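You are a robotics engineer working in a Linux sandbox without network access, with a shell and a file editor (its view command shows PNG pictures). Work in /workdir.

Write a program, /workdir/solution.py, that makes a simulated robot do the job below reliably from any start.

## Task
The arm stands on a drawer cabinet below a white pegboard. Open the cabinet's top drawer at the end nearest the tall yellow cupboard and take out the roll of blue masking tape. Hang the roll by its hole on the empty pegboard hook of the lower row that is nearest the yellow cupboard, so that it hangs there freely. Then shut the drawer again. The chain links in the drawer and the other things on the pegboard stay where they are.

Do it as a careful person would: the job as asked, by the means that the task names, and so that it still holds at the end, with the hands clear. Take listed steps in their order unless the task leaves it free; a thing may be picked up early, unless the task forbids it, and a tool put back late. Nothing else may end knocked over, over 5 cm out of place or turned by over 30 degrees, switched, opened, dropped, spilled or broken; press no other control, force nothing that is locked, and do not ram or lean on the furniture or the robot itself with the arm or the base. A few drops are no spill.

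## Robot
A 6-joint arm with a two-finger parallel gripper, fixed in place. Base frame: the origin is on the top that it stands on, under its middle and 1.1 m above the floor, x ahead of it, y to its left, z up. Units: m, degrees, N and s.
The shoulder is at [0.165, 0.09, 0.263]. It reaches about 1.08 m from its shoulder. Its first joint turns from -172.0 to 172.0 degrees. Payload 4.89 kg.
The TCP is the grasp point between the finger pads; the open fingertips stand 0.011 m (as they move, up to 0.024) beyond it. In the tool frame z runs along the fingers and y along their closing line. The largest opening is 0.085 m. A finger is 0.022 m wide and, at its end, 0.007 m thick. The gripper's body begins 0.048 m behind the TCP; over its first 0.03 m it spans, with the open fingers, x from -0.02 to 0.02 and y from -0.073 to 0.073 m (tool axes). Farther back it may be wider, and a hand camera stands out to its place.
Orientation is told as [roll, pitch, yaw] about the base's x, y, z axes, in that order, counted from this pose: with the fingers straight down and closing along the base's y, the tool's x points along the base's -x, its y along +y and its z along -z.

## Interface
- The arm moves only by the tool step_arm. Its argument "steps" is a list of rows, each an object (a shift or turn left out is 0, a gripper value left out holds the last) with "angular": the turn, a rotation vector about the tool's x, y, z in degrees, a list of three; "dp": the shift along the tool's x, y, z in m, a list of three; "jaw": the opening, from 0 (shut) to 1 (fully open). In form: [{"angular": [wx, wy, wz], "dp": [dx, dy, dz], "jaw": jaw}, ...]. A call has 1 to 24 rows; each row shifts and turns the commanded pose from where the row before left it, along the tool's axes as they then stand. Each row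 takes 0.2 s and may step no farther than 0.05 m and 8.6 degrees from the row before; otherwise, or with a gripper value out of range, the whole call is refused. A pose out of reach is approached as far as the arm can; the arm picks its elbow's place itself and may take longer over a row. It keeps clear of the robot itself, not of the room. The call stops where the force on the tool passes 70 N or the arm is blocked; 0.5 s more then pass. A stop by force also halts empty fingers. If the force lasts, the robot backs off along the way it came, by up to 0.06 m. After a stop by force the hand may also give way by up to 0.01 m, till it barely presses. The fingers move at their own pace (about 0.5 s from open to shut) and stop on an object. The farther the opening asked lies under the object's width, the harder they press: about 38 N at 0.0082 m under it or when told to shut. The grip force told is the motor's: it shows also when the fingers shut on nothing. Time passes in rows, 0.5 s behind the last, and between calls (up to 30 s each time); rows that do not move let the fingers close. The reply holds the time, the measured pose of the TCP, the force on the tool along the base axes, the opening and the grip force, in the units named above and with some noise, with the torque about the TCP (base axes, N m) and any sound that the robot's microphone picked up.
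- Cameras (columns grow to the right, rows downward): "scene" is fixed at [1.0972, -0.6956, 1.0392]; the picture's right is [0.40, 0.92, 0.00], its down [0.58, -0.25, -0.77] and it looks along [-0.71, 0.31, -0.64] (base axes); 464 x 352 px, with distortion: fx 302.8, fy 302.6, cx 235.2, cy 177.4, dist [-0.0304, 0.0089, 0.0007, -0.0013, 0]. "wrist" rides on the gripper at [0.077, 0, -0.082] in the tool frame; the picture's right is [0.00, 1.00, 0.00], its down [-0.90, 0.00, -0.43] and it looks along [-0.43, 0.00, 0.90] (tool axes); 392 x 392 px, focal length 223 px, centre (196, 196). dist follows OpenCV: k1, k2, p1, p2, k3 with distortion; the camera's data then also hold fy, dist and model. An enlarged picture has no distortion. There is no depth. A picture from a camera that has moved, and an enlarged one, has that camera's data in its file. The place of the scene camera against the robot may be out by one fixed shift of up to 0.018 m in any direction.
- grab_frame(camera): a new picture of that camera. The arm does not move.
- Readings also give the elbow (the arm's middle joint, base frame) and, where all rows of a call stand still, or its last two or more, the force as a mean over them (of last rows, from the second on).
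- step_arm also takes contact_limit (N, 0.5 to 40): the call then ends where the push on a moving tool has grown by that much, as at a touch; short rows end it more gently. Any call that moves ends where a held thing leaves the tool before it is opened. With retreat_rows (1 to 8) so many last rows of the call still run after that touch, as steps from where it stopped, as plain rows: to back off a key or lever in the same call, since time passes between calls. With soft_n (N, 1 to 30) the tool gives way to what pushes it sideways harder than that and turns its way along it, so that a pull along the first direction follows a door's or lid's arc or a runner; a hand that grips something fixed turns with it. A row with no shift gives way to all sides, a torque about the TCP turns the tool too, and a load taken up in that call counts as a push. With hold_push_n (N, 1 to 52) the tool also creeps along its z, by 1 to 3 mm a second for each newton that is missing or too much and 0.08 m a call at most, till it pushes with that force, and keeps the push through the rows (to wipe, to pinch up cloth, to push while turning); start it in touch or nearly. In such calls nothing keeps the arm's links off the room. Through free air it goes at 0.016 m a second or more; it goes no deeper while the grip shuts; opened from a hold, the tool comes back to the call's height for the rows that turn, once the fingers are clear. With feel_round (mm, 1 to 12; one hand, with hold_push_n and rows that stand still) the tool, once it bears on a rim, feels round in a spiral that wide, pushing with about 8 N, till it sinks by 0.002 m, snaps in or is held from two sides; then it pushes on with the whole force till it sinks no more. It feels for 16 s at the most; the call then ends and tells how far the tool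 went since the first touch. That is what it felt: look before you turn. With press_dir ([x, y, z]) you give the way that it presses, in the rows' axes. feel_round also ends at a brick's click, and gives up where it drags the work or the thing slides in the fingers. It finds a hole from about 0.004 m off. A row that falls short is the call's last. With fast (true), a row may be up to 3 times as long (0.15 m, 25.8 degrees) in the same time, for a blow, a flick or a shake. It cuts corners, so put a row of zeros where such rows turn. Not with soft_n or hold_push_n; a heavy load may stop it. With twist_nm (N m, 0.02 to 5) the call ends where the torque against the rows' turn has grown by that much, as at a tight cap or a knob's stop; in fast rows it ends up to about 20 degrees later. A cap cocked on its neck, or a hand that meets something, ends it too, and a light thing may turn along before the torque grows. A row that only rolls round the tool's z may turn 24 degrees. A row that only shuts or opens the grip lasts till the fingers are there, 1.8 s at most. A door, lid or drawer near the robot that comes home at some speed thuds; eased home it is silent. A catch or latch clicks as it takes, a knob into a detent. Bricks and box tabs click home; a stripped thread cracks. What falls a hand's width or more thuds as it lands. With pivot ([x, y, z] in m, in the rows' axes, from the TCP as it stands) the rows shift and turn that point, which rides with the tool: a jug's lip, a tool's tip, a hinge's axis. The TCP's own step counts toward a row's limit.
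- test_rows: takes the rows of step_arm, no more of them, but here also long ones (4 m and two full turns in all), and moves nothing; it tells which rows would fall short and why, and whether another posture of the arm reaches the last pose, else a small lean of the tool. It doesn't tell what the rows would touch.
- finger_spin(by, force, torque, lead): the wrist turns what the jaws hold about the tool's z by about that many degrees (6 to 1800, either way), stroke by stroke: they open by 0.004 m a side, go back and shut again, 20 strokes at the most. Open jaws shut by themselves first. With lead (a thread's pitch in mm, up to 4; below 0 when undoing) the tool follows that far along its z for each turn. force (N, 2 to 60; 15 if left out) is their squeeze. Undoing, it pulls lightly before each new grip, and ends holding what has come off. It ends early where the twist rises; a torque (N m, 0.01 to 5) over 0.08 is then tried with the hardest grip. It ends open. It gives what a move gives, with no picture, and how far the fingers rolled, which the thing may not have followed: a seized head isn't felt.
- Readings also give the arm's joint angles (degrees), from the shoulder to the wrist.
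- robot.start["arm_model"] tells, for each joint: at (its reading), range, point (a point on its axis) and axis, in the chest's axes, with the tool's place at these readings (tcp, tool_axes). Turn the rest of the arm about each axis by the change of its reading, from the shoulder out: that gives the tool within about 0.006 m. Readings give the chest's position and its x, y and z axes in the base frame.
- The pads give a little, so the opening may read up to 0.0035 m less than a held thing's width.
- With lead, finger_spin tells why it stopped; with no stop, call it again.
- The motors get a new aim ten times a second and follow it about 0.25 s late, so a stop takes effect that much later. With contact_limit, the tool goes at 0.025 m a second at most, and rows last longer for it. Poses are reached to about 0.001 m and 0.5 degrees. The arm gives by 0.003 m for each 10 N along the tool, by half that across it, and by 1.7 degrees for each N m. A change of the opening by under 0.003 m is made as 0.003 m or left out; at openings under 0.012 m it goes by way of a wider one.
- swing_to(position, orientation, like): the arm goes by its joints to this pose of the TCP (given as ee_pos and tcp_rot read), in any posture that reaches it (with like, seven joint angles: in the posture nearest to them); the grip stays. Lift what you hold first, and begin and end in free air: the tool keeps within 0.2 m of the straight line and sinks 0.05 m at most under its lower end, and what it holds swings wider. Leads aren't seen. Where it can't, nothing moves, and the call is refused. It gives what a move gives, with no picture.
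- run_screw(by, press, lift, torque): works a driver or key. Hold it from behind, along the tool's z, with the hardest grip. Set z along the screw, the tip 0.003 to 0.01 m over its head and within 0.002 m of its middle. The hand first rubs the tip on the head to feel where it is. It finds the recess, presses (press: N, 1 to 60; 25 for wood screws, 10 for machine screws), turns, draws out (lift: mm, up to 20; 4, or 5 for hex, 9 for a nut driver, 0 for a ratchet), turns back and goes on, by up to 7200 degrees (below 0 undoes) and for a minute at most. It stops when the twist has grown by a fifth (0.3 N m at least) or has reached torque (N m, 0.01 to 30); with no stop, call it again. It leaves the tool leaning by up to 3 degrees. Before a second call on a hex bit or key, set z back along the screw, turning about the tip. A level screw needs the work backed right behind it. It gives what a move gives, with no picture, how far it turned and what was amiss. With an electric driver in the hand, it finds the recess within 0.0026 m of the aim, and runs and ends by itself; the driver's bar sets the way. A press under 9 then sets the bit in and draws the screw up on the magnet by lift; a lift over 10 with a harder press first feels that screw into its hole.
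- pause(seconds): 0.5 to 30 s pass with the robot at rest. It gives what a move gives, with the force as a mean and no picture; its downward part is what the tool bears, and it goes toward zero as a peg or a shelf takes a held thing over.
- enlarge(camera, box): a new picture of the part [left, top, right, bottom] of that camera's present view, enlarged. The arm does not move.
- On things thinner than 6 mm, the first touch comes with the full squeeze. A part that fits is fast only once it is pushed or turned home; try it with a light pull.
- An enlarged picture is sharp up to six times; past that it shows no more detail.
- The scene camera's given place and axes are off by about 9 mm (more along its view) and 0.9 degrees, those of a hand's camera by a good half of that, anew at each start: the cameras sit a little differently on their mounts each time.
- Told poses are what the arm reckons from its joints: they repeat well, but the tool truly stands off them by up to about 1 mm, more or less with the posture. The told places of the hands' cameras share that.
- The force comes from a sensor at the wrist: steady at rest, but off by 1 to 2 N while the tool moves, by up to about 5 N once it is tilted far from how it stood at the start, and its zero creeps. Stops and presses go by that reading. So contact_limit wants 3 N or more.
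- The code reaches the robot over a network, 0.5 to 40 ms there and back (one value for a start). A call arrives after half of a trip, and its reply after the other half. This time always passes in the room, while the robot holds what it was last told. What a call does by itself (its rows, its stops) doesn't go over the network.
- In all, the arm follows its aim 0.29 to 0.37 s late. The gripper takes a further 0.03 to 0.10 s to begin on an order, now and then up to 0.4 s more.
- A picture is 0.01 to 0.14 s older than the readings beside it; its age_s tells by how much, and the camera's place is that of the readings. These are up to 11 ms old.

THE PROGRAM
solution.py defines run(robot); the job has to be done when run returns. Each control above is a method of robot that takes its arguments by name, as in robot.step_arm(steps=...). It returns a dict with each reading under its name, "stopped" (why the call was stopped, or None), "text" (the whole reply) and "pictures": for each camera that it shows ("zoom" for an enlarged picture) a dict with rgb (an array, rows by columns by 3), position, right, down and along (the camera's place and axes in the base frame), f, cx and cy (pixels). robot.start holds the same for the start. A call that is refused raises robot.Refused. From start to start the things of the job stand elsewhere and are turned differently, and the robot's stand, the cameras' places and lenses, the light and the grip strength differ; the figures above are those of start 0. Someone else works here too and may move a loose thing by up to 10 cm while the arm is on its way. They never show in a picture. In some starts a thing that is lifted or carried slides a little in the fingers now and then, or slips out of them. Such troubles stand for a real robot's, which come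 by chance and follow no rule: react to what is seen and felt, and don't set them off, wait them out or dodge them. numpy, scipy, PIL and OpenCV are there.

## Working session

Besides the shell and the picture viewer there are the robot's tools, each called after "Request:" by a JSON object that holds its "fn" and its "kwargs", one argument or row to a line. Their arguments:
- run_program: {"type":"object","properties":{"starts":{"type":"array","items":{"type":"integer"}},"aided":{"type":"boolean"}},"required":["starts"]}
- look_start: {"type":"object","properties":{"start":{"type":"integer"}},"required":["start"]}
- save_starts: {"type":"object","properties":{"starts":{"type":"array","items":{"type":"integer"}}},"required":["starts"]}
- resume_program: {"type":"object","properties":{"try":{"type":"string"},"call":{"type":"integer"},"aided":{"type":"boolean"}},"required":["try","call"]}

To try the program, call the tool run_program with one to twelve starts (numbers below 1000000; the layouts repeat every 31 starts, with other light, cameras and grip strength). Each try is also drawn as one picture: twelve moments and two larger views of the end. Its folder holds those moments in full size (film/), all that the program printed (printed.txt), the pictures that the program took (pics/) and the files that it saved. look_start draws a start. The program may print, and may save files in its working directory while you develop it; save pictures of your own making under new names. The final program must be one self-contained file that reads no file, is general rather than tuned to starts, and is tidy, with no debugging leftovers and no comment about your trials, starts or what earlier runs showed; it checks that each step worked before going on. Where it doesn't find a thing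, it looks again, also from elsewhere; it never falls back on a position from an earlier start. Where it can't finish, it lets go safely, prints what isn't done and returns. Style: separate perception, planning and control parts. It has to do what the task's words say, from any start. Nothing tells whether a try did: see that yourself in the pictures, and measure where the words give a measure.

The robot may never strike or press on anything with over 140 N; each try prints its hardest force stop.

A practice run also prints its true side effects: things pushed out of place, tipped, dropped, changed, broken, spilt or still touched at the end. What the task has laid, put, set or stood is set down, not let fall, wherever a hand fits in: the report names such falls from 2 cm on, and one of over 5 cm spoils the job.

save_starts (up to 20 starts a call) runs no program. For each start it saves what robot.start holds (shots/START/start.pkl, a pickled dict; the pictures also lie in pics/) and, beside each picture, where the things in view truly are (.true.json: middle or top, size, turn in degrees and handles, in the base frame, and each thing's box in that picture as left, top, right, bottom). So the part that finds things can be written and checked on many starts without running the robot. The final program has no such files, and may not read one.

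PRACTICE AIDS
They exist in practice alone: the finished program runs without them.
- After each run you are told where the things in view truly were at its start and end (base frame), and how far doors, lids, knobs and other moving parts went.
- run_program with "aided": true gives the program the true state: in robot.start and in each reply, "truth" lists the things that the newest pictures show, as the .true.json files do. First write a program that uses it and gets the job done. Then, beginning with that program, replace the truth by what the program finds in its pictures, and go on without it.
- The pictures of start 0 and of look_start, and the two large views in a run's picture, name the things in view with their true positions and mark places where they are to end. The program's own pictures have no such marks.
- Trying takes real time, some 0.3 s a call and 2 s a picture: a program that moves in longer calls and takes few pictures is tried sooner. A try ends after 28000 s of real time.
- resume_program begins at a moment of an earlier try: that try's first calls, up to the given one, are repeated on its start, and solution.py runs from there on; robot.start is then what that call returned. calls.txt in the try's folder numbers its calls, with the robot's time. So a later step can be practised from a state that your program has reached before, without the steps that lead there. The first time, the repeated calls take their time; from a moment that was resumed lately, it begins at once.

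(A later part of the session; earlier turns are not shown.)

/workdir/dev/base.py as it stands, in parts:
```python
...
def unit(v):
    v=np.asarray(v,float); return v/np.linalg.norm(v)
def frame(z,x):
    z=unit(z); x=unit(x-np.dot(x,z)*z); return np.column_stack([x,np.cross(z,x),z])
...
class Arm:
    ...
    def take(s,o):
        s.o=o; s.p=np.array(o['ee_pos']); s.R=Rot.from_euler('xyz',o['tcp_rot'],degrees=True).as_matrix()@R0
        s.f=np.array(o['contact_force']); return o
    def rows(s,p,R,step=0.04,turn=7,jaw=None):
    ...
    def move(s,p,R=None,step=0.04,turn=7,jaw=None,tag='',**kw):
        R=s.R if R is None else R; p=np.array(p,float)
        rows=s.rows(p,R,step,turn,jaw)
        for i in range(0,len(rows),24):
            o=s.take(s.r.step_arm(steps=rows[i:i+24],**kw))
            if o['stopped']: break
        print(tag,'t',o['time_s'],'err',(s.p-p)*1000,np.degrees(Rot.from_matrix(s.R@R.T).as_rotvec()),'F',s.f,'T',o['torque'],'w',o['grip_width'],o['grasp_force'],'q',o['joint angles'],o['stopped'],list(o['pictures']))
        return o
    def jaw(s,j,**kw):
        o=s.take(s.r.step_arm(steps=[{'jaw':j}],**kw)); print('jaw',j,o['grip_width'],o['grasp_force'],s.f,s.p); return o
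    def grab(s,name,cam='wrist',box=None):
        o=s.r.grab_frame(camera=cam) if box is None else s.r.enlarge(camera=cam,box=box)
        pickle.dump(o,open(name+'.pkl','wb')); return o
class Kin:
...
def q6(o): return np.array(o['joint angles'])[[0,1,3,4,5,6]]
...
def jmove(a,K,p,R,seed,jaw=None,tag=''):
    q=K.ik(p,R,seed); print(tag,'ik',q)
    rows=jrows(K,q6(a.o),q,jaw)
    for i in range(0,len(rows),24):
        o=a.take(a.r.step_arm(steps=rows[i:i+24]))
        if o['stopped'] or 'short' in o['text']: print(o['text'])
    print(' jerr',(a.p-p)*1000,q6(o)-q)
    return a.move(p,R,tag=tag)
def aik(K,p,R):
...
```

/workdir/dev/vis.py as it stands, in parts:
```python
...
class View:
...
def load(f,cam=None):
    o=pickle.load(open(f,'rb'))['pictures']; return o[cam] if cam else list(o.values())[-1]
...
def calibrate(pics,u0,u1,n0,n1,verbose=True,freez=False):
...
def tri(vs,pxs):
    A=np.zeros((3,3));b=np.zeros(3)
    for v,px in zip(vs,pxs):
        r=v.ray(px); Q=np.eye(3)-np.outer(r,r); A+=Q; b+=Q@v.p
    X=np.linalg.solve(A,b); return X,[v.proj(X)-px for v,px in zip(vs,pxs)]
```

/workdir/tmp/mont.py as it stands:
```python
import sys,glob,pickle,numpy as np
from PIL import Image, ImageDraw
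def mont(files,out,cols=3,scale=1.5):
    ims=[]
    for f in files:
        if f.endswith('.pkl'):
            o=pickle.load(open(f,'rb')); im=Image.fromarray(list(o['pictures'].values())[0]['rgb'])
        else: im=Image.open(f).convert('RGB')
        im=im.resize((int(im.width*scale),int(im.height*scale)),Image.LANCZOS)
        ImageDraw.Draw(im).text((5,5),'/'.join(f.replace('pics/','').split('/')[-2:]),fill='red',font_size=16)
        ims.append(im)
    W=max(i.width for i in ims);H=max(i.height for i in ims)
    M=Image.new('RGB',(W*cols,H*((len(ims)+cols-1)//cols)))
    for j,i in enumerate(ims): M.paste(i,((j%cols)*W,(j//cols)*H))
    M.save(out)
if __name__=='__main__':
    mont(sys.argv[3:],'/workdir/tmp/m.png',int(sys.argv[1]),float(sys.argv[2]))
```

View /workdir/tmp/m.png

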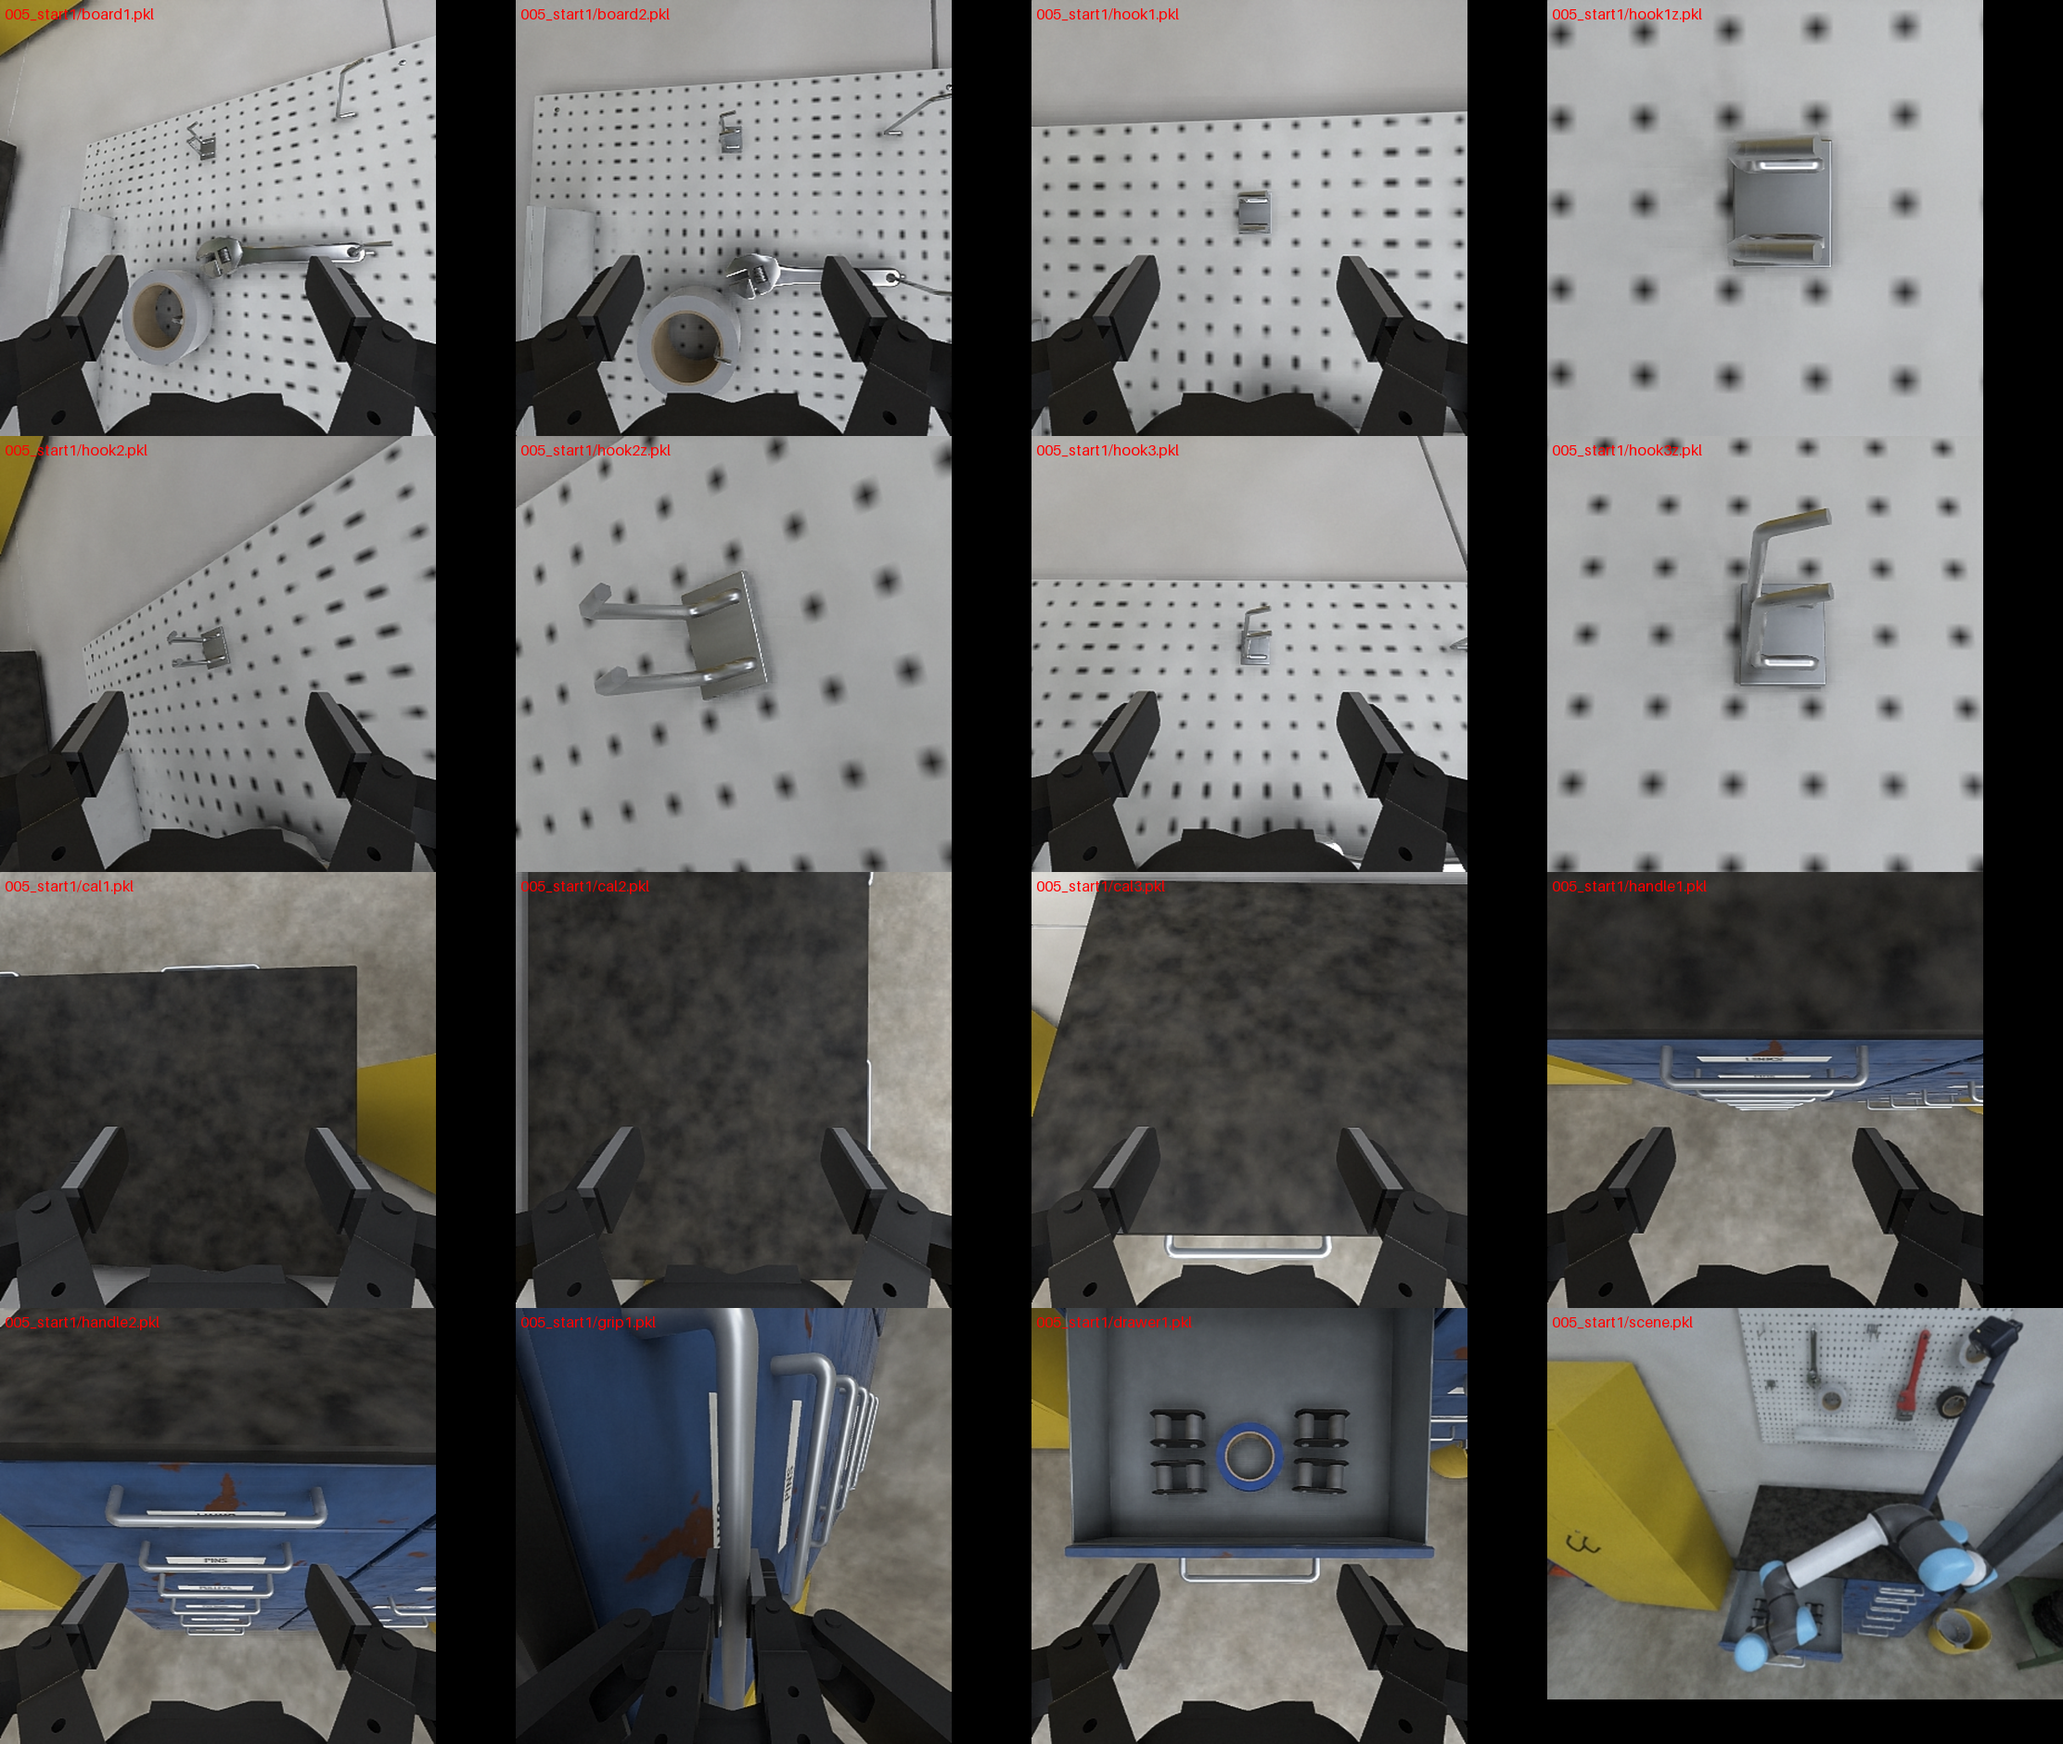

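```bash
cd /workdir; cat > tmp/c2.py <<'E'
exec(open('dev/base.py').read());exec(open('dev/vis.py').read())
for s in [0,2,1]:
    R=f'runs/005_start{s}/'
    pics=[load(f'shots/{s}/start.pkl','wrist')]+[load(R+f'{k}.pkl') for k in ['cal1','cal2','cal3','handle1','handle2']]
    hu,hn=[(0.61,0.1945),(0.66,0.144),(0.66,0.1945)][s]
    box=(hu-.3,hu+.25,hn-.54,hn-.06)
    m=calibrate(pics,*box,freez=True)
    m=calibrate(pics[1:4],*box)
    m=calibrate(pics,*box); print()
V=[View(load(R+f'hook{k}z.pkl'),m) for k in [1,2,3]]
k=2224/2087/1.2
off=np.array([[1565,0],[522,441],[1565,441]])
for name,px in dict(tipA=[(1843,147),(605,600),(1849,521)],tipB=[(1843,254),(621,685),(1850,598)],bendA=[(1757,153),(597,617),(1781,541)],bendB=[(1757,253),(612,692),(1780,612)],plate=[(1853,269),(776,688),(1847,692)],plate2=[(1853,142),(753,577),(1845,591)],rootB=[(1768,246),(722,685),(1778,667)]).items():
    X,e=tri(V,(np.array(px)-off)*k-.5); print(name,X@B,np.round(e,1).tolist())
print(np.array([0.266,-0.821,0.622])@B)
E
python3 tmp/c2.py; python3 tmp/mont.py 4 1.2 runs/005_start{0,2}/{hook?z,drawer1}.pkl
```

```text
511 [ 4.9161 -3.4426 -1.7528] [-0.3057 -0.0569  0.0887] -0.3597847459285419 med res 0.31349939288727313 sd [0.1008 0.2149 0.4487 0.451  0.2011 0.2844 0.305 ]
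689 [ 4.8879 -3.565  -2.1449] [-0.3231 -0.0549  0.0923] -0.14943444261144045 med res 0.31218985028802493 sd [0.0826 0.1598 0.3342 0.333  0.1621 0.2305 0.2259]
690 [ 4.897  -3.6145 -2.2126] [-0.3291 -0.056   0.0946] -0.09720436786914555 med res 0.3160972674282059 sd [0.0826 0.1603 0.3367 0.3339 0.161  0.2283 0.227 ]
96 [ 5.4466 -3.4769 -1.2458] [-0.3047 -0.1188 -0.1412] 6.576295631857733e-08 med res 0.2305563300732394 sd [0.5884 0.699  0.5795 1.74   1.2272 1.9075 0.001 ]
135 [ 5.549  -3.8045 -1.5155] [-0.3485 -0.1389 -0.1648] -6.191080139889513e-08 med res 0.22539752611339114 sd [0.4605 0.5532 0.4748 1.3815 0.9761 1.5709 0.001 ]
135 [ 5.4862 -3.8382 -1.4504] [-0.3538 -0.1307 -0.1685] 6.846897759673036e-08 med res 0.22413536747789564 sd [0.4592 0.554  0.476  1.3834 0.9724 1.5735 0.001 ]
511 [ 4.8857 -3.6636 -2.2695] [-0.3323 -0.0515  0.0846] -3.862820253643574e-06 med res 0.3092416251860297 sd [0.0972 0.1053 0.0977 0.2193 0.1835 0.2774 0.001 ]
689 [ 4.8736 -3.6523 -2.3662] [-0.3339 -0.0524  0.09  ] -2.712974053424812e-06 med res 0.31090242682207947 sd [0.0802 0.0871 0.0784 0.1809 0.1502 0.2255 0.001 ]
690 [ 4.8837 -3.6693 -2.3553] [-0.3358 -0.054   0.0927] -2.1068100563527163e-06 med res 0.3152828782780892 sd [0.0805 0.087  0.0782 0.1803 0.1495 0.2234 0.001 ]

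431 [ 5.6772 -0.5436  8.4189] [ 0.3652 -0.5666  0.1357] -0.3654006127688818 med res 0.34950328239319317 sd [0.1131 0.2438 0.5906 0.5065 0.1973 0.5195 0.4036]
507 [ 5.6666 -0.4626  8.783 ] [ 0.3777 -0.5616  0.1332] -0.6112635128320988 med res 0.32008758936730164 sd [0.1036 0.209  0.4986 0.4318 0.1825 0.4594 0.3383]
520 [ 5.6445 -0.4829  8.7436] [ 0.3748 -0.5595  0.1335] -0.5838150285999419 med res 0.3284514861752186 sd [0.1016 0.2089 0.5033 0.4322 0.1794 0.4532 0.3407]
96 [ 5.1825 -1.2557  7.0163] [ 0.2701 -0.4984  0.3124] 2.1721796922981356e-07 med res 0.2558663044828213 sd [0.6021 0.704  0.5907 1.7879 1.2936 1.963  0.001 ]
129 [ 5.4367 -1.0368  7.1689] [ 0.3069 -0.5281  0.2929] -3.7986399966009904e-07 med res 0.24373256957957445 sd [0.4576 0.5418 0.4853 1.3854 0.9908 1.6223 0.001 ]
134 [ 5.3581 -1.0522  7.1834] [ 0.3033 -0.5173  0.3003] -2.311828723400168e-07 med res 0.2664114342620927 sd [0.4523 0.5404 0.4764 1.3779 0.9793 1.5929 0.001 ]
431 [ 5.6601 -0.7425  7.8909] [ 0.3407 -0.5633  0.1294] -2.2286581950515907e-06 med res 0.3423047836029758 sd [0.1115 0.106  0.0939 0.1848 0.1868 0.5059 0.001 ]
507 [ 5.6213 -0.797   7.89  ] [ 0.3368 -0.5552  0.1234] -5.453870972087846e-06 med res 0.3102755826224768 sd [0.1019 0.0949 0.0825 0.1692 0.1734 0.4501 0.001 ]
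523 [ 5.5941 -0.8012  7.8837] [ 0.3354 -0.5526  0.1277] -4.75221991960551e-06 med res 0.3170739669314804 sd [0.0996 0.093  0.0809 0.1656 0.1695 0.4455 0.001 ]

520 [-0.0135  3.7989  1.432 ] [-0.1556  0.2619 -0.2529] 0.03345355274429066 med res 0.28816787346103157 sd [0.0982 0.2318 0.4732 0.4946 0.1917 0.3061 0.3232]
647 [-0.1299  3.583   0.9853] [-0.1782  0.2706 -0.2588] 0.31746286708437416 med res 0.24852562138830137 sd [0.086  0.1892 0.3852 0.4005 0.1663 0.26   0.2592]
652 [-0.1289  3.5509  0.9406] [-0.1816  0.2708 -0.2585] 0.35212818867852924 med res 0.2504650352259663 sd [0.0858 0.1886 0.3841 0.399  0.1654 0.2568 0.2583]
94 [-0.1169  3.2239  0.4402] [-0.2313  0.2729 -0.0668] 2.3463614419164655e-07 med res 0.1844338928853606 sd [0.6021 0.718  0.5672 1.791  1.2726 2.0003 0.001 ]
145 [-0.1939  3.1593  0.6705] [-0.2375  0.275  -0.116 ] 3.014937601155563e-07 med res 0.1879594400701068 sd [0.4209 0.4877 0.4464 1.2148 0.8956 1.5498 0.001 ]
145 [-0.2123  3.1253  0.6739] [-0.2434  0.2779 -0.1194] 3.628283622435176e-07 med res 0.1807373105255361 sd [0.4185 0.4876 0.448  1.2134 0.889  1.5509 0.001 ]
520 [-0.0101  3.8201  1.48  ] [-0.153   0.2613 -0.2524] 3.2057891270265936e-07 med res 0.2888799946871856 sd [0.0925 0.1094 0.094  0.227  0.1669 0.2983 0.001 ]
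647 [-0.0962  3.7852  1.4438] [-0.1537  0.2653 -0.2551] 4.66570289127404e-06 med res 0.24768277842951436 sd [0.0816 0.0949 0.0808 0.1991 0.1476 0.2546 0.001 ]
652 [-0.085   3.7752  1.4415] [-0.1549  0.2646 -0.2532] 5.3262227832795235e-06 med res 0.2563908686658012 sd [0.0815 0.095  0.0802 0.1986 0.147  0.2513 0.001 ]

tipA [ 0.7789 -0.3666  0.6386] [[-3.3, 1.7], [0.9, -0.4], [1.9, -1.4]]
tipB [ 0.7571 -0.3667  0.6384] [[-4.1, 2.5], [1.6, -0.5], [2.2, -2.2]]
bendA [ 0.7793 -0.3782  0.6204] [[-0.2, -0.2], [0.5, 0.8], [0.0, -0.8]]
bendB [ 0.7577 -0.3781  0.6203] [[-0.2, -1.6], [0.2, 1.6], [0.3, -0.3]]
plate [ 0.7509 -0.4234  0.6413] [[-0.1, 0.3], [0.7, 0.9], [-0.3, -1.3]]
plate2 [ 0.7861 -0.4238  0.6415] [[0.4, 0.1], [-0.1, -0.0], [-0.3, -0.1]]
rootB [ 0.7576 -0.4238  0.6188] [[3.6, -1.3], [-2.4, -1.4], [-1.8, 3.1]]
[ 0.7686 -0.3924  0.622 ]
```

View /workdir/tmp/m.png

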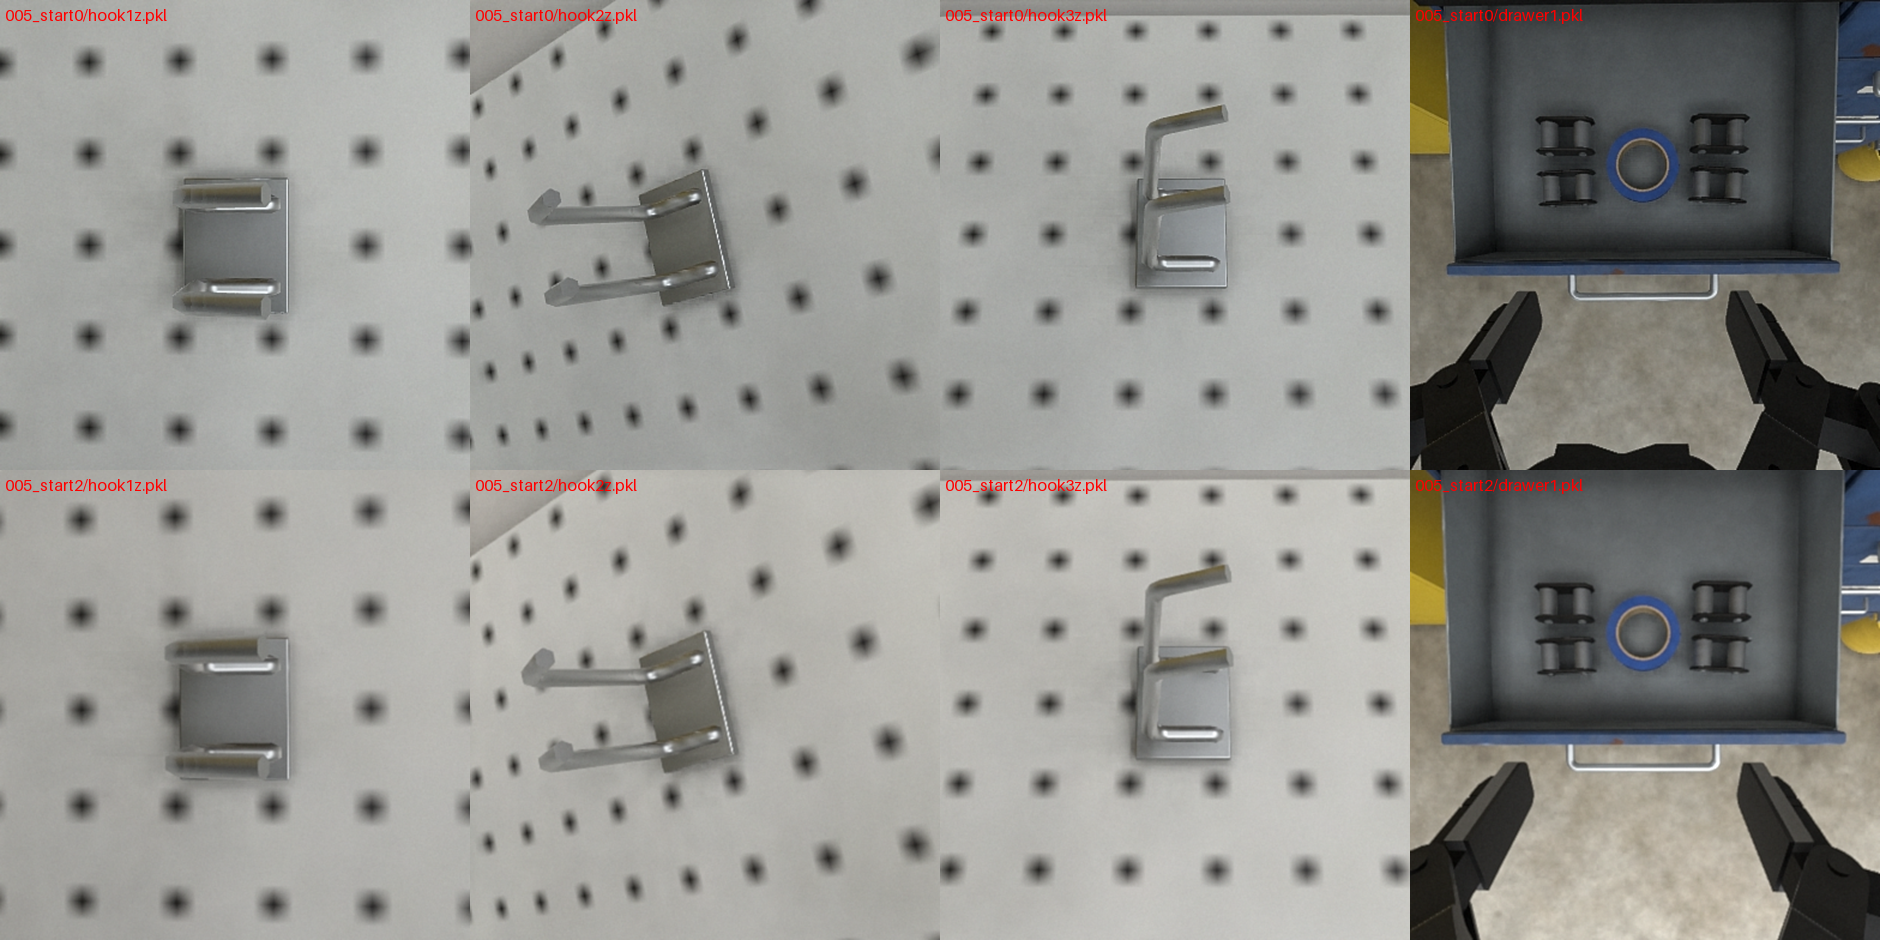

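```bash
cd /workdir; cat > dev/e3.py <<'E'
n=unit([1,1,0]); u=unit([1,-1,0]);B=np.column_stack([u,n,Z])
def hangR(yaw,roll,pitch=0):
    y,r,p=np.radians([yaw,roll,pitch])
    z=(-n*np.cos(y)+u*np.sin(y))*np.cos(p)-Z*np.sin(p)
    return frame(z,u*np.cos(r)+Z*np.sin(r))
def run(robot):
    a=Arm(robot)
    print(robot.start.keys())
    K=Kin(robot.start)
    o=a.grab('d0')
    T={t['name']:t for t in o['truth']}
    h=np.array(T['sixth left heavy drawer']['handles'][0]); k=np.array(T['bottom left tool board hook']['top'])
    c=np.array(T['masking tape']['centre']); top=c+0.0125*Z
    R=frame(-Z,-u); g=top-0.047*R[:,1]+0.003*Z
    jmove(a,K,g+0.2*Z,R,aik(K,g+0.2*Z,R),jaw=0.5); a.grab('pre0')
    a.move(g+0.06*Z,R); a.grab('pre1')
    a.move(g,R,step=0.01,contact_limit=6); a.grab('pre2')
    a.jaw(0); a.grab('held0')
    a.move(g+0.22*Z,R); o=a.grab('held1'); print(robot.pause(seconds=1)['text'])
    R=hangR(15,30); p=k+0.1*n-0.047*R[:,1]
    a.move(a.p-0.25*n+0.2*Z)
    jmove(a,K,p,R,aik(K,p,R)); o=a.grab('held2'); print(o['truth'])
    for roll in [0,20,40,60]:
        for yaw in [10,5,0]:
            R=hangR(yaw,roll); p=k+0.08*n-0.047*R[:,1]
            print(roll,yaw,aik(K,p,R),robot.test_rows(steps=a.rows(p,R))['text'])
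    R=hangR(6,40)
    ctr=k-0.005*n+0.003*Z
    off=-0.047*R[:,1]-0.0155*R[:,2]
    jmove(a,K,ctr+off+0.07*n,R,q6(a.o)); o=a.grab('held3'); print(o['truth'])
    a.move(ctr+off,R,step=0.01,contact_limit=4); o=a.grab('held4');print(robot.pause(seconds=1)['text'])
    o=a.move(a.p-0.045*Z,R,step=0.002,contact_limit=3); print(o['text']); o=a.grab('held5'); print(o['truth'])
    a.jaw(0.4); o=a.grab('rel0'); print(o['truth'])
    a.move(a.p-0.08*R[:,2],R,step=0.01); o=a.grab('rel1'); print(o['truth'])
    z=-Z*np.cos(np.radians(30))-n*np.sin(np.radians(30)); R=frame(z,-u)
    jmove(a,K,h-0.3*n+0.4*Z,R,[-30,50,90,140,120,10],jaw=0.47)
    jmove(a,K,h-0.07*z,R,[-30,50,90,140,120,10],jaw=0.47)
    a.move(h,R,step=0.01,contact_limit=8)
    a.jaw(0)
    o=a.move(h-0.29*n,R,step=0.015,soft_n=5); print(o['text'])
    for i in range(12):
        o=a.take(robot.step_arm(steps=[{'dp':(R.T@(-0.002*n)).tolist()}]*2)); print((a.p-h)@B,a.f@B,o['stopped'],[l for l in o['text'].split('\n') if 'sound' in l or 'heard' in l], set(o)-set(robot.start))
    a.jaw(0.47); a.move(a.p-0.1*z,R)
E
cat dev/base.py dev/e3.py > solution.py
```

```text
(no output)
```

Request:
{"fn": "resume_program", "kwargs": {
  "try": "runs/005_start2",
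  "call": 50,
  "aided": true
}}

```text
start 2: the program ran to its end; ended at 139 s after 64 calls; force stops 0; side effects: none; picture: runs/006_start2/film.png
truly, at the start (base frame, m): sixth left heavy drawer middle [0.472, -0.461, -0.099], slid to 0.0 (shut 0.0, open 0.35); bottom left tool board hook top [0.301, -0.785, 0.622], turned 135.0 degrees; duct tape middle [0.122, -0.605, 0.585], turned -56.0 degrees; adjustable spanner middle [0.161, -0.672, 0.727], turned 50.0 degrees; pipe wrench middle [-0.1, -0.396, 0.665], turned 64.0 degrees; duct tape middle [-0.219, -0.264, 0.788], turned -56.0 degrees; duct tape middle [-0.219, -0.264, 0.586], turned -56.0 degrees
truly, at the end (base frame, m): sixth left heavy drawer middle [0.472, -0.461, -0.099], slid to -0.0 (shut 0.0, open 0.35); bottom left tool board hook top [0.301, -0.785, 0.622], turned 135.0 degrees; fifth left heavy drawer middle [0.473, -0.46, -0.224], slid to 0.0 (shut 0.0, open 0.35)
truly, parts that move: sixth left heavy drawer slides from 0 (shut) to 350 (open) mm: 0 at the start, 0 to 330.5 on the way, -0 at the end; fifth left heavy drawer slides from 0 (shut) to 350 (open) mm: 0 at the start, 0 to 0 on the way, 0 at the end; fourth left heavy drawer slides from 0 (shut) to 350 (open) mm: 0 at the start, 0 to 0 on the way, 0 at the end
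 0.048], 'yaw': -56.0, 'tilt': 93, 'foot_top_z': [0.514, 0.657]}]
 ik [-30.0824  26.8868  74.5623  93.0033 118.89    17.0944]
 jerr [-1.568  1.332 -0.6  ] [-0.0176 -0.2868  0.5377  0.3967  0.01   -0.1944]
 t 109.7 err [-0.068 -0.468  0.5  ] [-0.   0.   0.1] F [-0.3  0.2 -0.9] T [-0.06, 0.01, -0.01] w 0.04 0.1 q [-30.1, 26.9, 0.0, 74.5, 93.0, 118.9, 16.9] None []
 ik [ -7.7479  75.8059  32.6326  89.1823 113.4522  41.2829]
 jerr [ 0.2513 -0.8487 -0.5218] [-0.0521 -0.0059  0.0674  0.2177  0.1478  0.2171]
 t 113.6 err [-0.5487 -0.0487 -0.3218] [ 0.2123  0.2119 -0.1   ] F [-0.5 -0.7 -1.3] T [0.04, 0.0, -0.03] w 0.04 0.1 q [-7.8, 75.9, 0.0, 32.4, 88.8, 113.3, 41.3] None []
 t 117.1 err [ 0.8 -0.6  1.3] [ 0.2123  0.2119 -0.1   ] F [ 0.2 -0.2 -0.5] T [0.01, 0.06, -0.03] w 0.04 0.0 q [-9.7, 76.3, 0.0, 41.3, 98.8, 113.9, 39.3] None []
jaw 0 0.0115 34.8 [-1.2 -0.2  2. ] [ 0.8388 -0.0966 -0.0585]
 t 123.0 err [2.161 1.161 1.3  ] [-0.2754 -0.851   1.0028] F [3.7 2.  3.5] T [-0.12, -0.02, 0.11] w 0.0115 34.7 q [-29.1, 57.6, 0.0, 88.6, 138.7, 118.7, 17.0] None []
time_s: 123.0
ee_pos: [0.6351, -0.2999, -0.0587]
tcp_rot: [-29.6, -0.8, -44.0]
contact_force: [3.7, 2.0, 3.5]
torque: [-0.12, -0.02, 0.11]
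grip_width: 0.0115
grasp_force: 34.7
joint angles: [-29.1, 57.6, 0.0, 88.6, 138.7, 118.7, 17.0]
elbow: [0.3768, -0.1691, 0.4912]
joints allow a turn about the tool's z of: [150.0, -190.0]
chest position: [0.0, 0.0001, 0.263]
chest axes: [[1.0, 0.0, 0.0001], [0.0, 1.0, 0.0], [-0.0001, 0.0, 1.0]]
[ 0.0008 -0.2918  0.0011] [1.6263 3.8891 2.9   ] None [] set()
[ 0.001  -0.2956  0.0013] [2.2627 3.9598 3.    ] None [] set()
[ 0.0008 -0.2995  0.0015] [1.9092 4.0305 3.3   ] None [] set()
[ 0.0007 -0.3029  0.0014] [1.4849 3.8891 2.1   ] None [] set()
[ 0.0011 -0.3068  0.0014] [1.8385 4.3841 2.5   ] None [] set()
[ 0.0006 -0.3116  0.0011] [1.8385 3.1113 3.2   ] None [] set()
[ 0.0007 -0.3166  0.0014] [1.0607 0.3536 3.5   ] None [] set()
[ 0.0007 -0.321   0.0011] [-2.0506 -2.4749  4.8   ] None [] set()
[ 0.0008 -0.3265  0.0011] [-2.4042 -4.8083  4.8   ] None [] set()
[ 0.0008 -0.329   0.001 ] [-2.192 -2.192  4.3  ] None [] set()
[ 0.0008 -0.3305  0.0012] [-1.9799  5.0912  3.4   ] None [] set()
[ 0.0008 -0.3305  0.0012] [-1.1314 15.2735  1.3   ] None [] set()
jaw 0.47 0.04 0.1 [ 0.7  1.1 -1.8] [ 0.605  -0.3301 -0.0589]
 t 138.6 err [-4.7553 -3.8553 -2.0025] [-0.071   0.0705  0.4   ] F [-0.6  0.  -1.9] T [-0.08, 0.02, 0.0] w 0.04 0.1 q [-28.9, 48.9, 0.0, 89.1, 129.1, 118.9, 18.0] None []
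```

```bash
cd /workdir; R=runs/006_start2; python3 tmp/mont.py 4 1.2 $R/pre?.pkl $R/held?.pkl $R/rel?.pkl; python3 - <<'E'
import re
for l in open('/workdir/runs/006_start2/printed.txt'):
    if l.startswith('[{'):
        print([t for t in eval(l) if t['name']=='masking tape'])
    elif not l.startswith(('chest','elbow','joint')): print(l.rstrip()[:240])
E
```

```text
dict_keys(['stopped', 'text', 'time_s', 'ee_pos', 'tcp_rot', 'contact_force', 'torque', 'grip_width', 'grasp_force', 'joint angles', 'elbow', "joints allow a turn about the tool's z of", 'chest position', 'chest axes', 'truth', 'pictures', 
 ik [-35.356   37.4214  94.712  132.139   89.9981   9.6399]
 jerr [-1.166  0.534  0.1  ] [ 0.056  -0.0214  0.088  -0.239   0.3019  0.3601]
 t 65.9 err [0.234 0.534 0.4  ] [ 0.212  -0.0711 -0.2002] F [-0.2  0.   0.2] T [0.0, -0.03, 0.0] w 0.0422 0.1 q [-35.4, 37.4, 0.0, 94.6, 131.9, 89.8, 9.8] None []
 t 67.4 err [-0.066 -0.366 -0.3  ] [ 0.0709 -0.0705  0.3   ] F [-0.8  0.2  0. ] T [-0.04, -0.12, 0.01] w 0.0419 0.0 q [-35.4, 51.9, 0.0, 95.0, 146.9, 89.9, 9.3] None []
 t 70.5 err [-0.466 -0.266 -0.1  ] [-0.2823  0.2833 -0.2   ] F [ 0.  -0.2  0.4] T [0.01, 0.0, 0.01] w 0.0419 0.0 q [-35.2, 58.9, 0.0, 92.9, 151.7, 90.4, 9.9] None []
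jaw 0 0.0195 34.6 [ 0.2 -0.6  0.3] [ 0.6662 -0.2665 -0.1046]
 t 73.4 err [-0.566 -0.166  0.2  ] [ 0.   0.  -0.2] F [-0.2  0.4 -0.8] T [-0.06, -0.03, -0.01] w 0.0 18.5 q [-35.4, 35.6, 0.0, 94.2, 129.8, 90.0, 9.8] stopped in row 6: the held thing left the tool; the commanded pose is now the measured on
time_s: 75.0
ee_pos: [0.6663, -0.2665, 0.1158]
tcp_rot: [0.0, 0.0, -45.2]
contact_force: [-0.1, 0.5, -1.0]
mean force: [-0.13, 0.48, -0.9]
torque: [-0.08, -0.02, -0.01]
grip_width: 0.0
grasp_force: 17.6
 t 77.5 err [-0.3233 -0.6233 -0.7   ] [ 0.1414 -0.0005 -0.0001] F [ 0.1  0.2 -0.7] T [-0.05, 0.04, -0.01] w 0.0 18.5 q [-58.5, 17.4, 0.0, 89.1, 106.4, 89.9, -13.4] None []
 ik [-59.9547  43.5499  59.6281 193.1832 150.0391 120.8684]
 jerr [-0.6936  0.9461  0.4427] [ 0.0547 -0.0499 -0.0281  0.2168  0.1609 -0.1684]
 t 85.6 err [-0.3936 -0.2539  0.5427] [-0.0906  0.0148 -0.1513] F [-1.   0.  -1.7] T [-0.21, 0.17, 0.11] w 0.0 18.0 q [-60.0, 43.6, 0.0, 59.5, 193.2, 150.2, 120.8] None []
[]
0 10 [-61.7962  43.6431  60.473  194.116  153.2038  90.    ] every row is in reach
0 5 [-61.0783  46.912   54.6209 191.533  158.9217  90.    ] every row is in reach
0 0 [-60.5391  50.5372  47.9955 188.5327 164.4609  90.    ] every row is in reach
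20 10 [-61.1852  46.0159  55.8014 191.8173 153.8148 110.2836] every row is in reach
20 5 [-60.6102  49.5468  49.3967 188.9435 159.3898 110.0703] every row is in reach
20 0 [-60.2019  53.5544  41.9615 185.5158 164.7981 110.    ] every row is in reach
40 10 [-60.6748  48.0714  50.8523 188.9237 154.3252 130.4325] every row is in reach
40 5 [-60.2163  51.9646  43.7233 185.6878 159.7837 130.1076] every row is in reach
40 0 [-59.9173  56.5348  35.131  181.6659 165.0827 130.    ] every row is in reach
60 10 [-60.3137  49.6035  46.2097 185.8132 154.6863 150.3783] every row is in reach
60 5 [-59.9344  53.9403  38.1995 182.1398 160.0656 150.0945] every row is in reach
60 0 [-59.7128  59.2992  27.998  177.2972 165.2872 150.    ] every row is in reach
 ik [-60.2908  50.7787  45.4663 186.2501 158.703  130.1561]
 jerr [ 1.5296 -0.334   0.4222] [ 0.0908  0.0213  0.0337  0.0499 -0.303  -0.0561]
 t 88.0 err [-0.3704  0.266  -0.4778] [-0.0247  0.0909 -0.1644] F [-0.6 -0.1 -2.1] T [-0.25, 0.26, 0.06] w 0.0 17.9 q [-60.3, 50.9, 0.0, 45.3, 186.6, 158.9, 129.8] None []
[]
 t 91.5 err [ 0.8271  0.2634 -0.1778] [-0.025   0.0908  0.2356] F [-0.5 -0.1 -2.4] T [-0.27, 0.26, 0.06] w 0.0 18.0 q [-65.6, 52.4, 0.0, 42.5, 185.1, 153.2, 129.9] None []
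time_s: 93.1
ee_pos: [0.3314, -0.7952, 0.5891]
tcp_rot: [90.1, 40.1, 141.4]
contact_force: [-0.5, -0.2, -2.3]
mean force: [-0.36, -0.12, -2.32]
torque: [-0.25, 0.25, 0.04]
grip_width: 0.0
grasp_force: 18.6
 t 98.4 err [-0.4  0.7 -0.4] [ 0.2674 -0.2765 -0.1774] F [-1.  -0.1 -1.5] T [-0.17, 0.19, 0.11] w 0.0 17.9 q [-65.5, 53.4, 0.0, 47.0, 189.6, 153.7, 130.9] None []
time_s: 98.4
ee_pos: [0.3312, -0.7946, 0.5435]
tcp_rot: [89.5, 40.2, 140.5]
contact_force: [-1.0, -0.1, -1.5]
torque: [-0.17, 0.19, 0.11]
grip_width: 0.0
grasp_force: 17.9
[]
jaw 0.4 0.0339 0.0 [-1.1  0.1 -1.5] [ 0.3311 -0.7946  0.5434]
[]
 t 101.8 err [-0.9456 -0.5717  0.1   ] [-0.2763 -0.2201 -0.0647] F [-1.4 -0.4 -2. ] T [-0.25, 0.22, 0.12] w 0.0339 0.0 q [-59.7, 50.5, 0.0, 52.8, 193.5, 159.3, 130.3] None []
[]
 ik [-30.0824  26.8868  74.5623  93.0033 118.89    17.0944]
 jerr [-1.568  1.332 -0.6  ] [-0.0176 -0.2868  0.5377  0.3967  0.01   -0.1944]
 t 109.7 err [-0.068 -0.468  0.5  ] [-0.   0.   0.1] F [-0.3  0.2 -0.9] T [-0.06, 0.01, -0.01] w 0.04 0.1 q [-30.1, 26.9, 0.0, 74.5, 93.0, 118.9, 16.9] None []
 ik [ -7.7479  75.8059  32.6326  89.1823 113.4522  41.2829]
 jerr [ 0.2513 -0.8487 -0.5218] [-0.0521 -0.0059  0.0674  0.2177  0.1478  0.2171]
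 t 113.6 err [-0.5487 -0.0487 -0.3218] [ 0.2123  0.2119 -0.1   ] F [-0.5 -0.7 -1.3] T [0.04, 0.0, -0.03] w 0.04 0.1 q [-7.8, 75.9, 0.0, 32.4, 88.8, 113.3, 41.3] None []
 t 117.1 err [ 0.8 -0.6  1.3] [ 0.2123  0.2119 -0.1   ] F [ 0.2 -0.2 -0.5] T [0.01, 0.06, -0.03] w 0.04 0.0 q [-9.7, 76.3, 0.0, 41.3, 98.8, 113.9, 39.3] None []
jaw 0 0.0115 34.8 [-1.2 -0.2  2. ] [ 0.8388 -0.0966 -0.0585]
 t 123.0 err [2.161 1.161 1.3  ] [-0.2754 -0.851   1.0028] F [3.7 2.  3.5] T [-0.12, -0.02, 0.11] w 0.0115 34.7 q [-29.1, 57.6, 0.0, 88.6, 138.7, 118.7, 17.0] None []
time_s: 123.0
ee_pos: [0.6351, -0.2999, -0.0587]
tcp_rot: [-29.6, -0.8, -44.0]
contact_force: [3.7, 2.0, 3.5]
torque: [-0.12, -0.02, 0.11]
grip_width: 0.0115
grasp_force: 34.7
[ 0.0008 -0.2918  0.0011] [1.6263 3.8891 2.9   ] None [] set()
[ 0.001  -0.2956  0.0013] [2.2627 3.9598 3.    ] None [] set()
[ 0.0008 -0.2995  0.0015] [1.9092 4.0305 3.3   ] None [] set()
[ 0.0007 -0.3029  0.0014] [1.4849 3.8891 2.1   ] None [] set()
[ 0.0011 -0.3068  0.0014] [1.8385 4.3841 2.5   ] None [] set()
[ 0.0006 -0.3116  0.0011] [1.8385 3.1113 3.2   ] None [] set()
[ 0.0007 -0.3166  0.0014] [1.0607 0.3536 3.5   ] None [] set()
[ 0.0007 -0.321   0.0011] [-2.0506 -2.4749  4.8   ] None [] set()
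[ 0.0008 -0.3265  0.0011] [-2.4042 -4.8083  4.8   ] None [] set()
[ 0.0008 -0.329   0.001 ] [-2.192 -2.192  4.3  ] None [] set()
[ 0.0008 -0.3305  0.0012] [-1.9799  5.0912  3.4   ] None [] set()
[ 0.0008 -0.3305  0.0012] [-1.1314 15.2735  1.3   ] None [] set()
jaw 0.47 0.04 0.1 [ 0.7  1.1 -1.8] [ 0.605  -0.3301 -0.0589]
 t 138.6 err [-4.7553 -3.8553 -2.0025] [-0.071   0.0705  0.4   ] F [-0.6  0.  -1.9] T [-0.08, 0.02, 0.0] w 0.04 0.1 q [-28.9, 48.9, 0.0, 89.1, 129.1, 118.9, 18.0] None []
```

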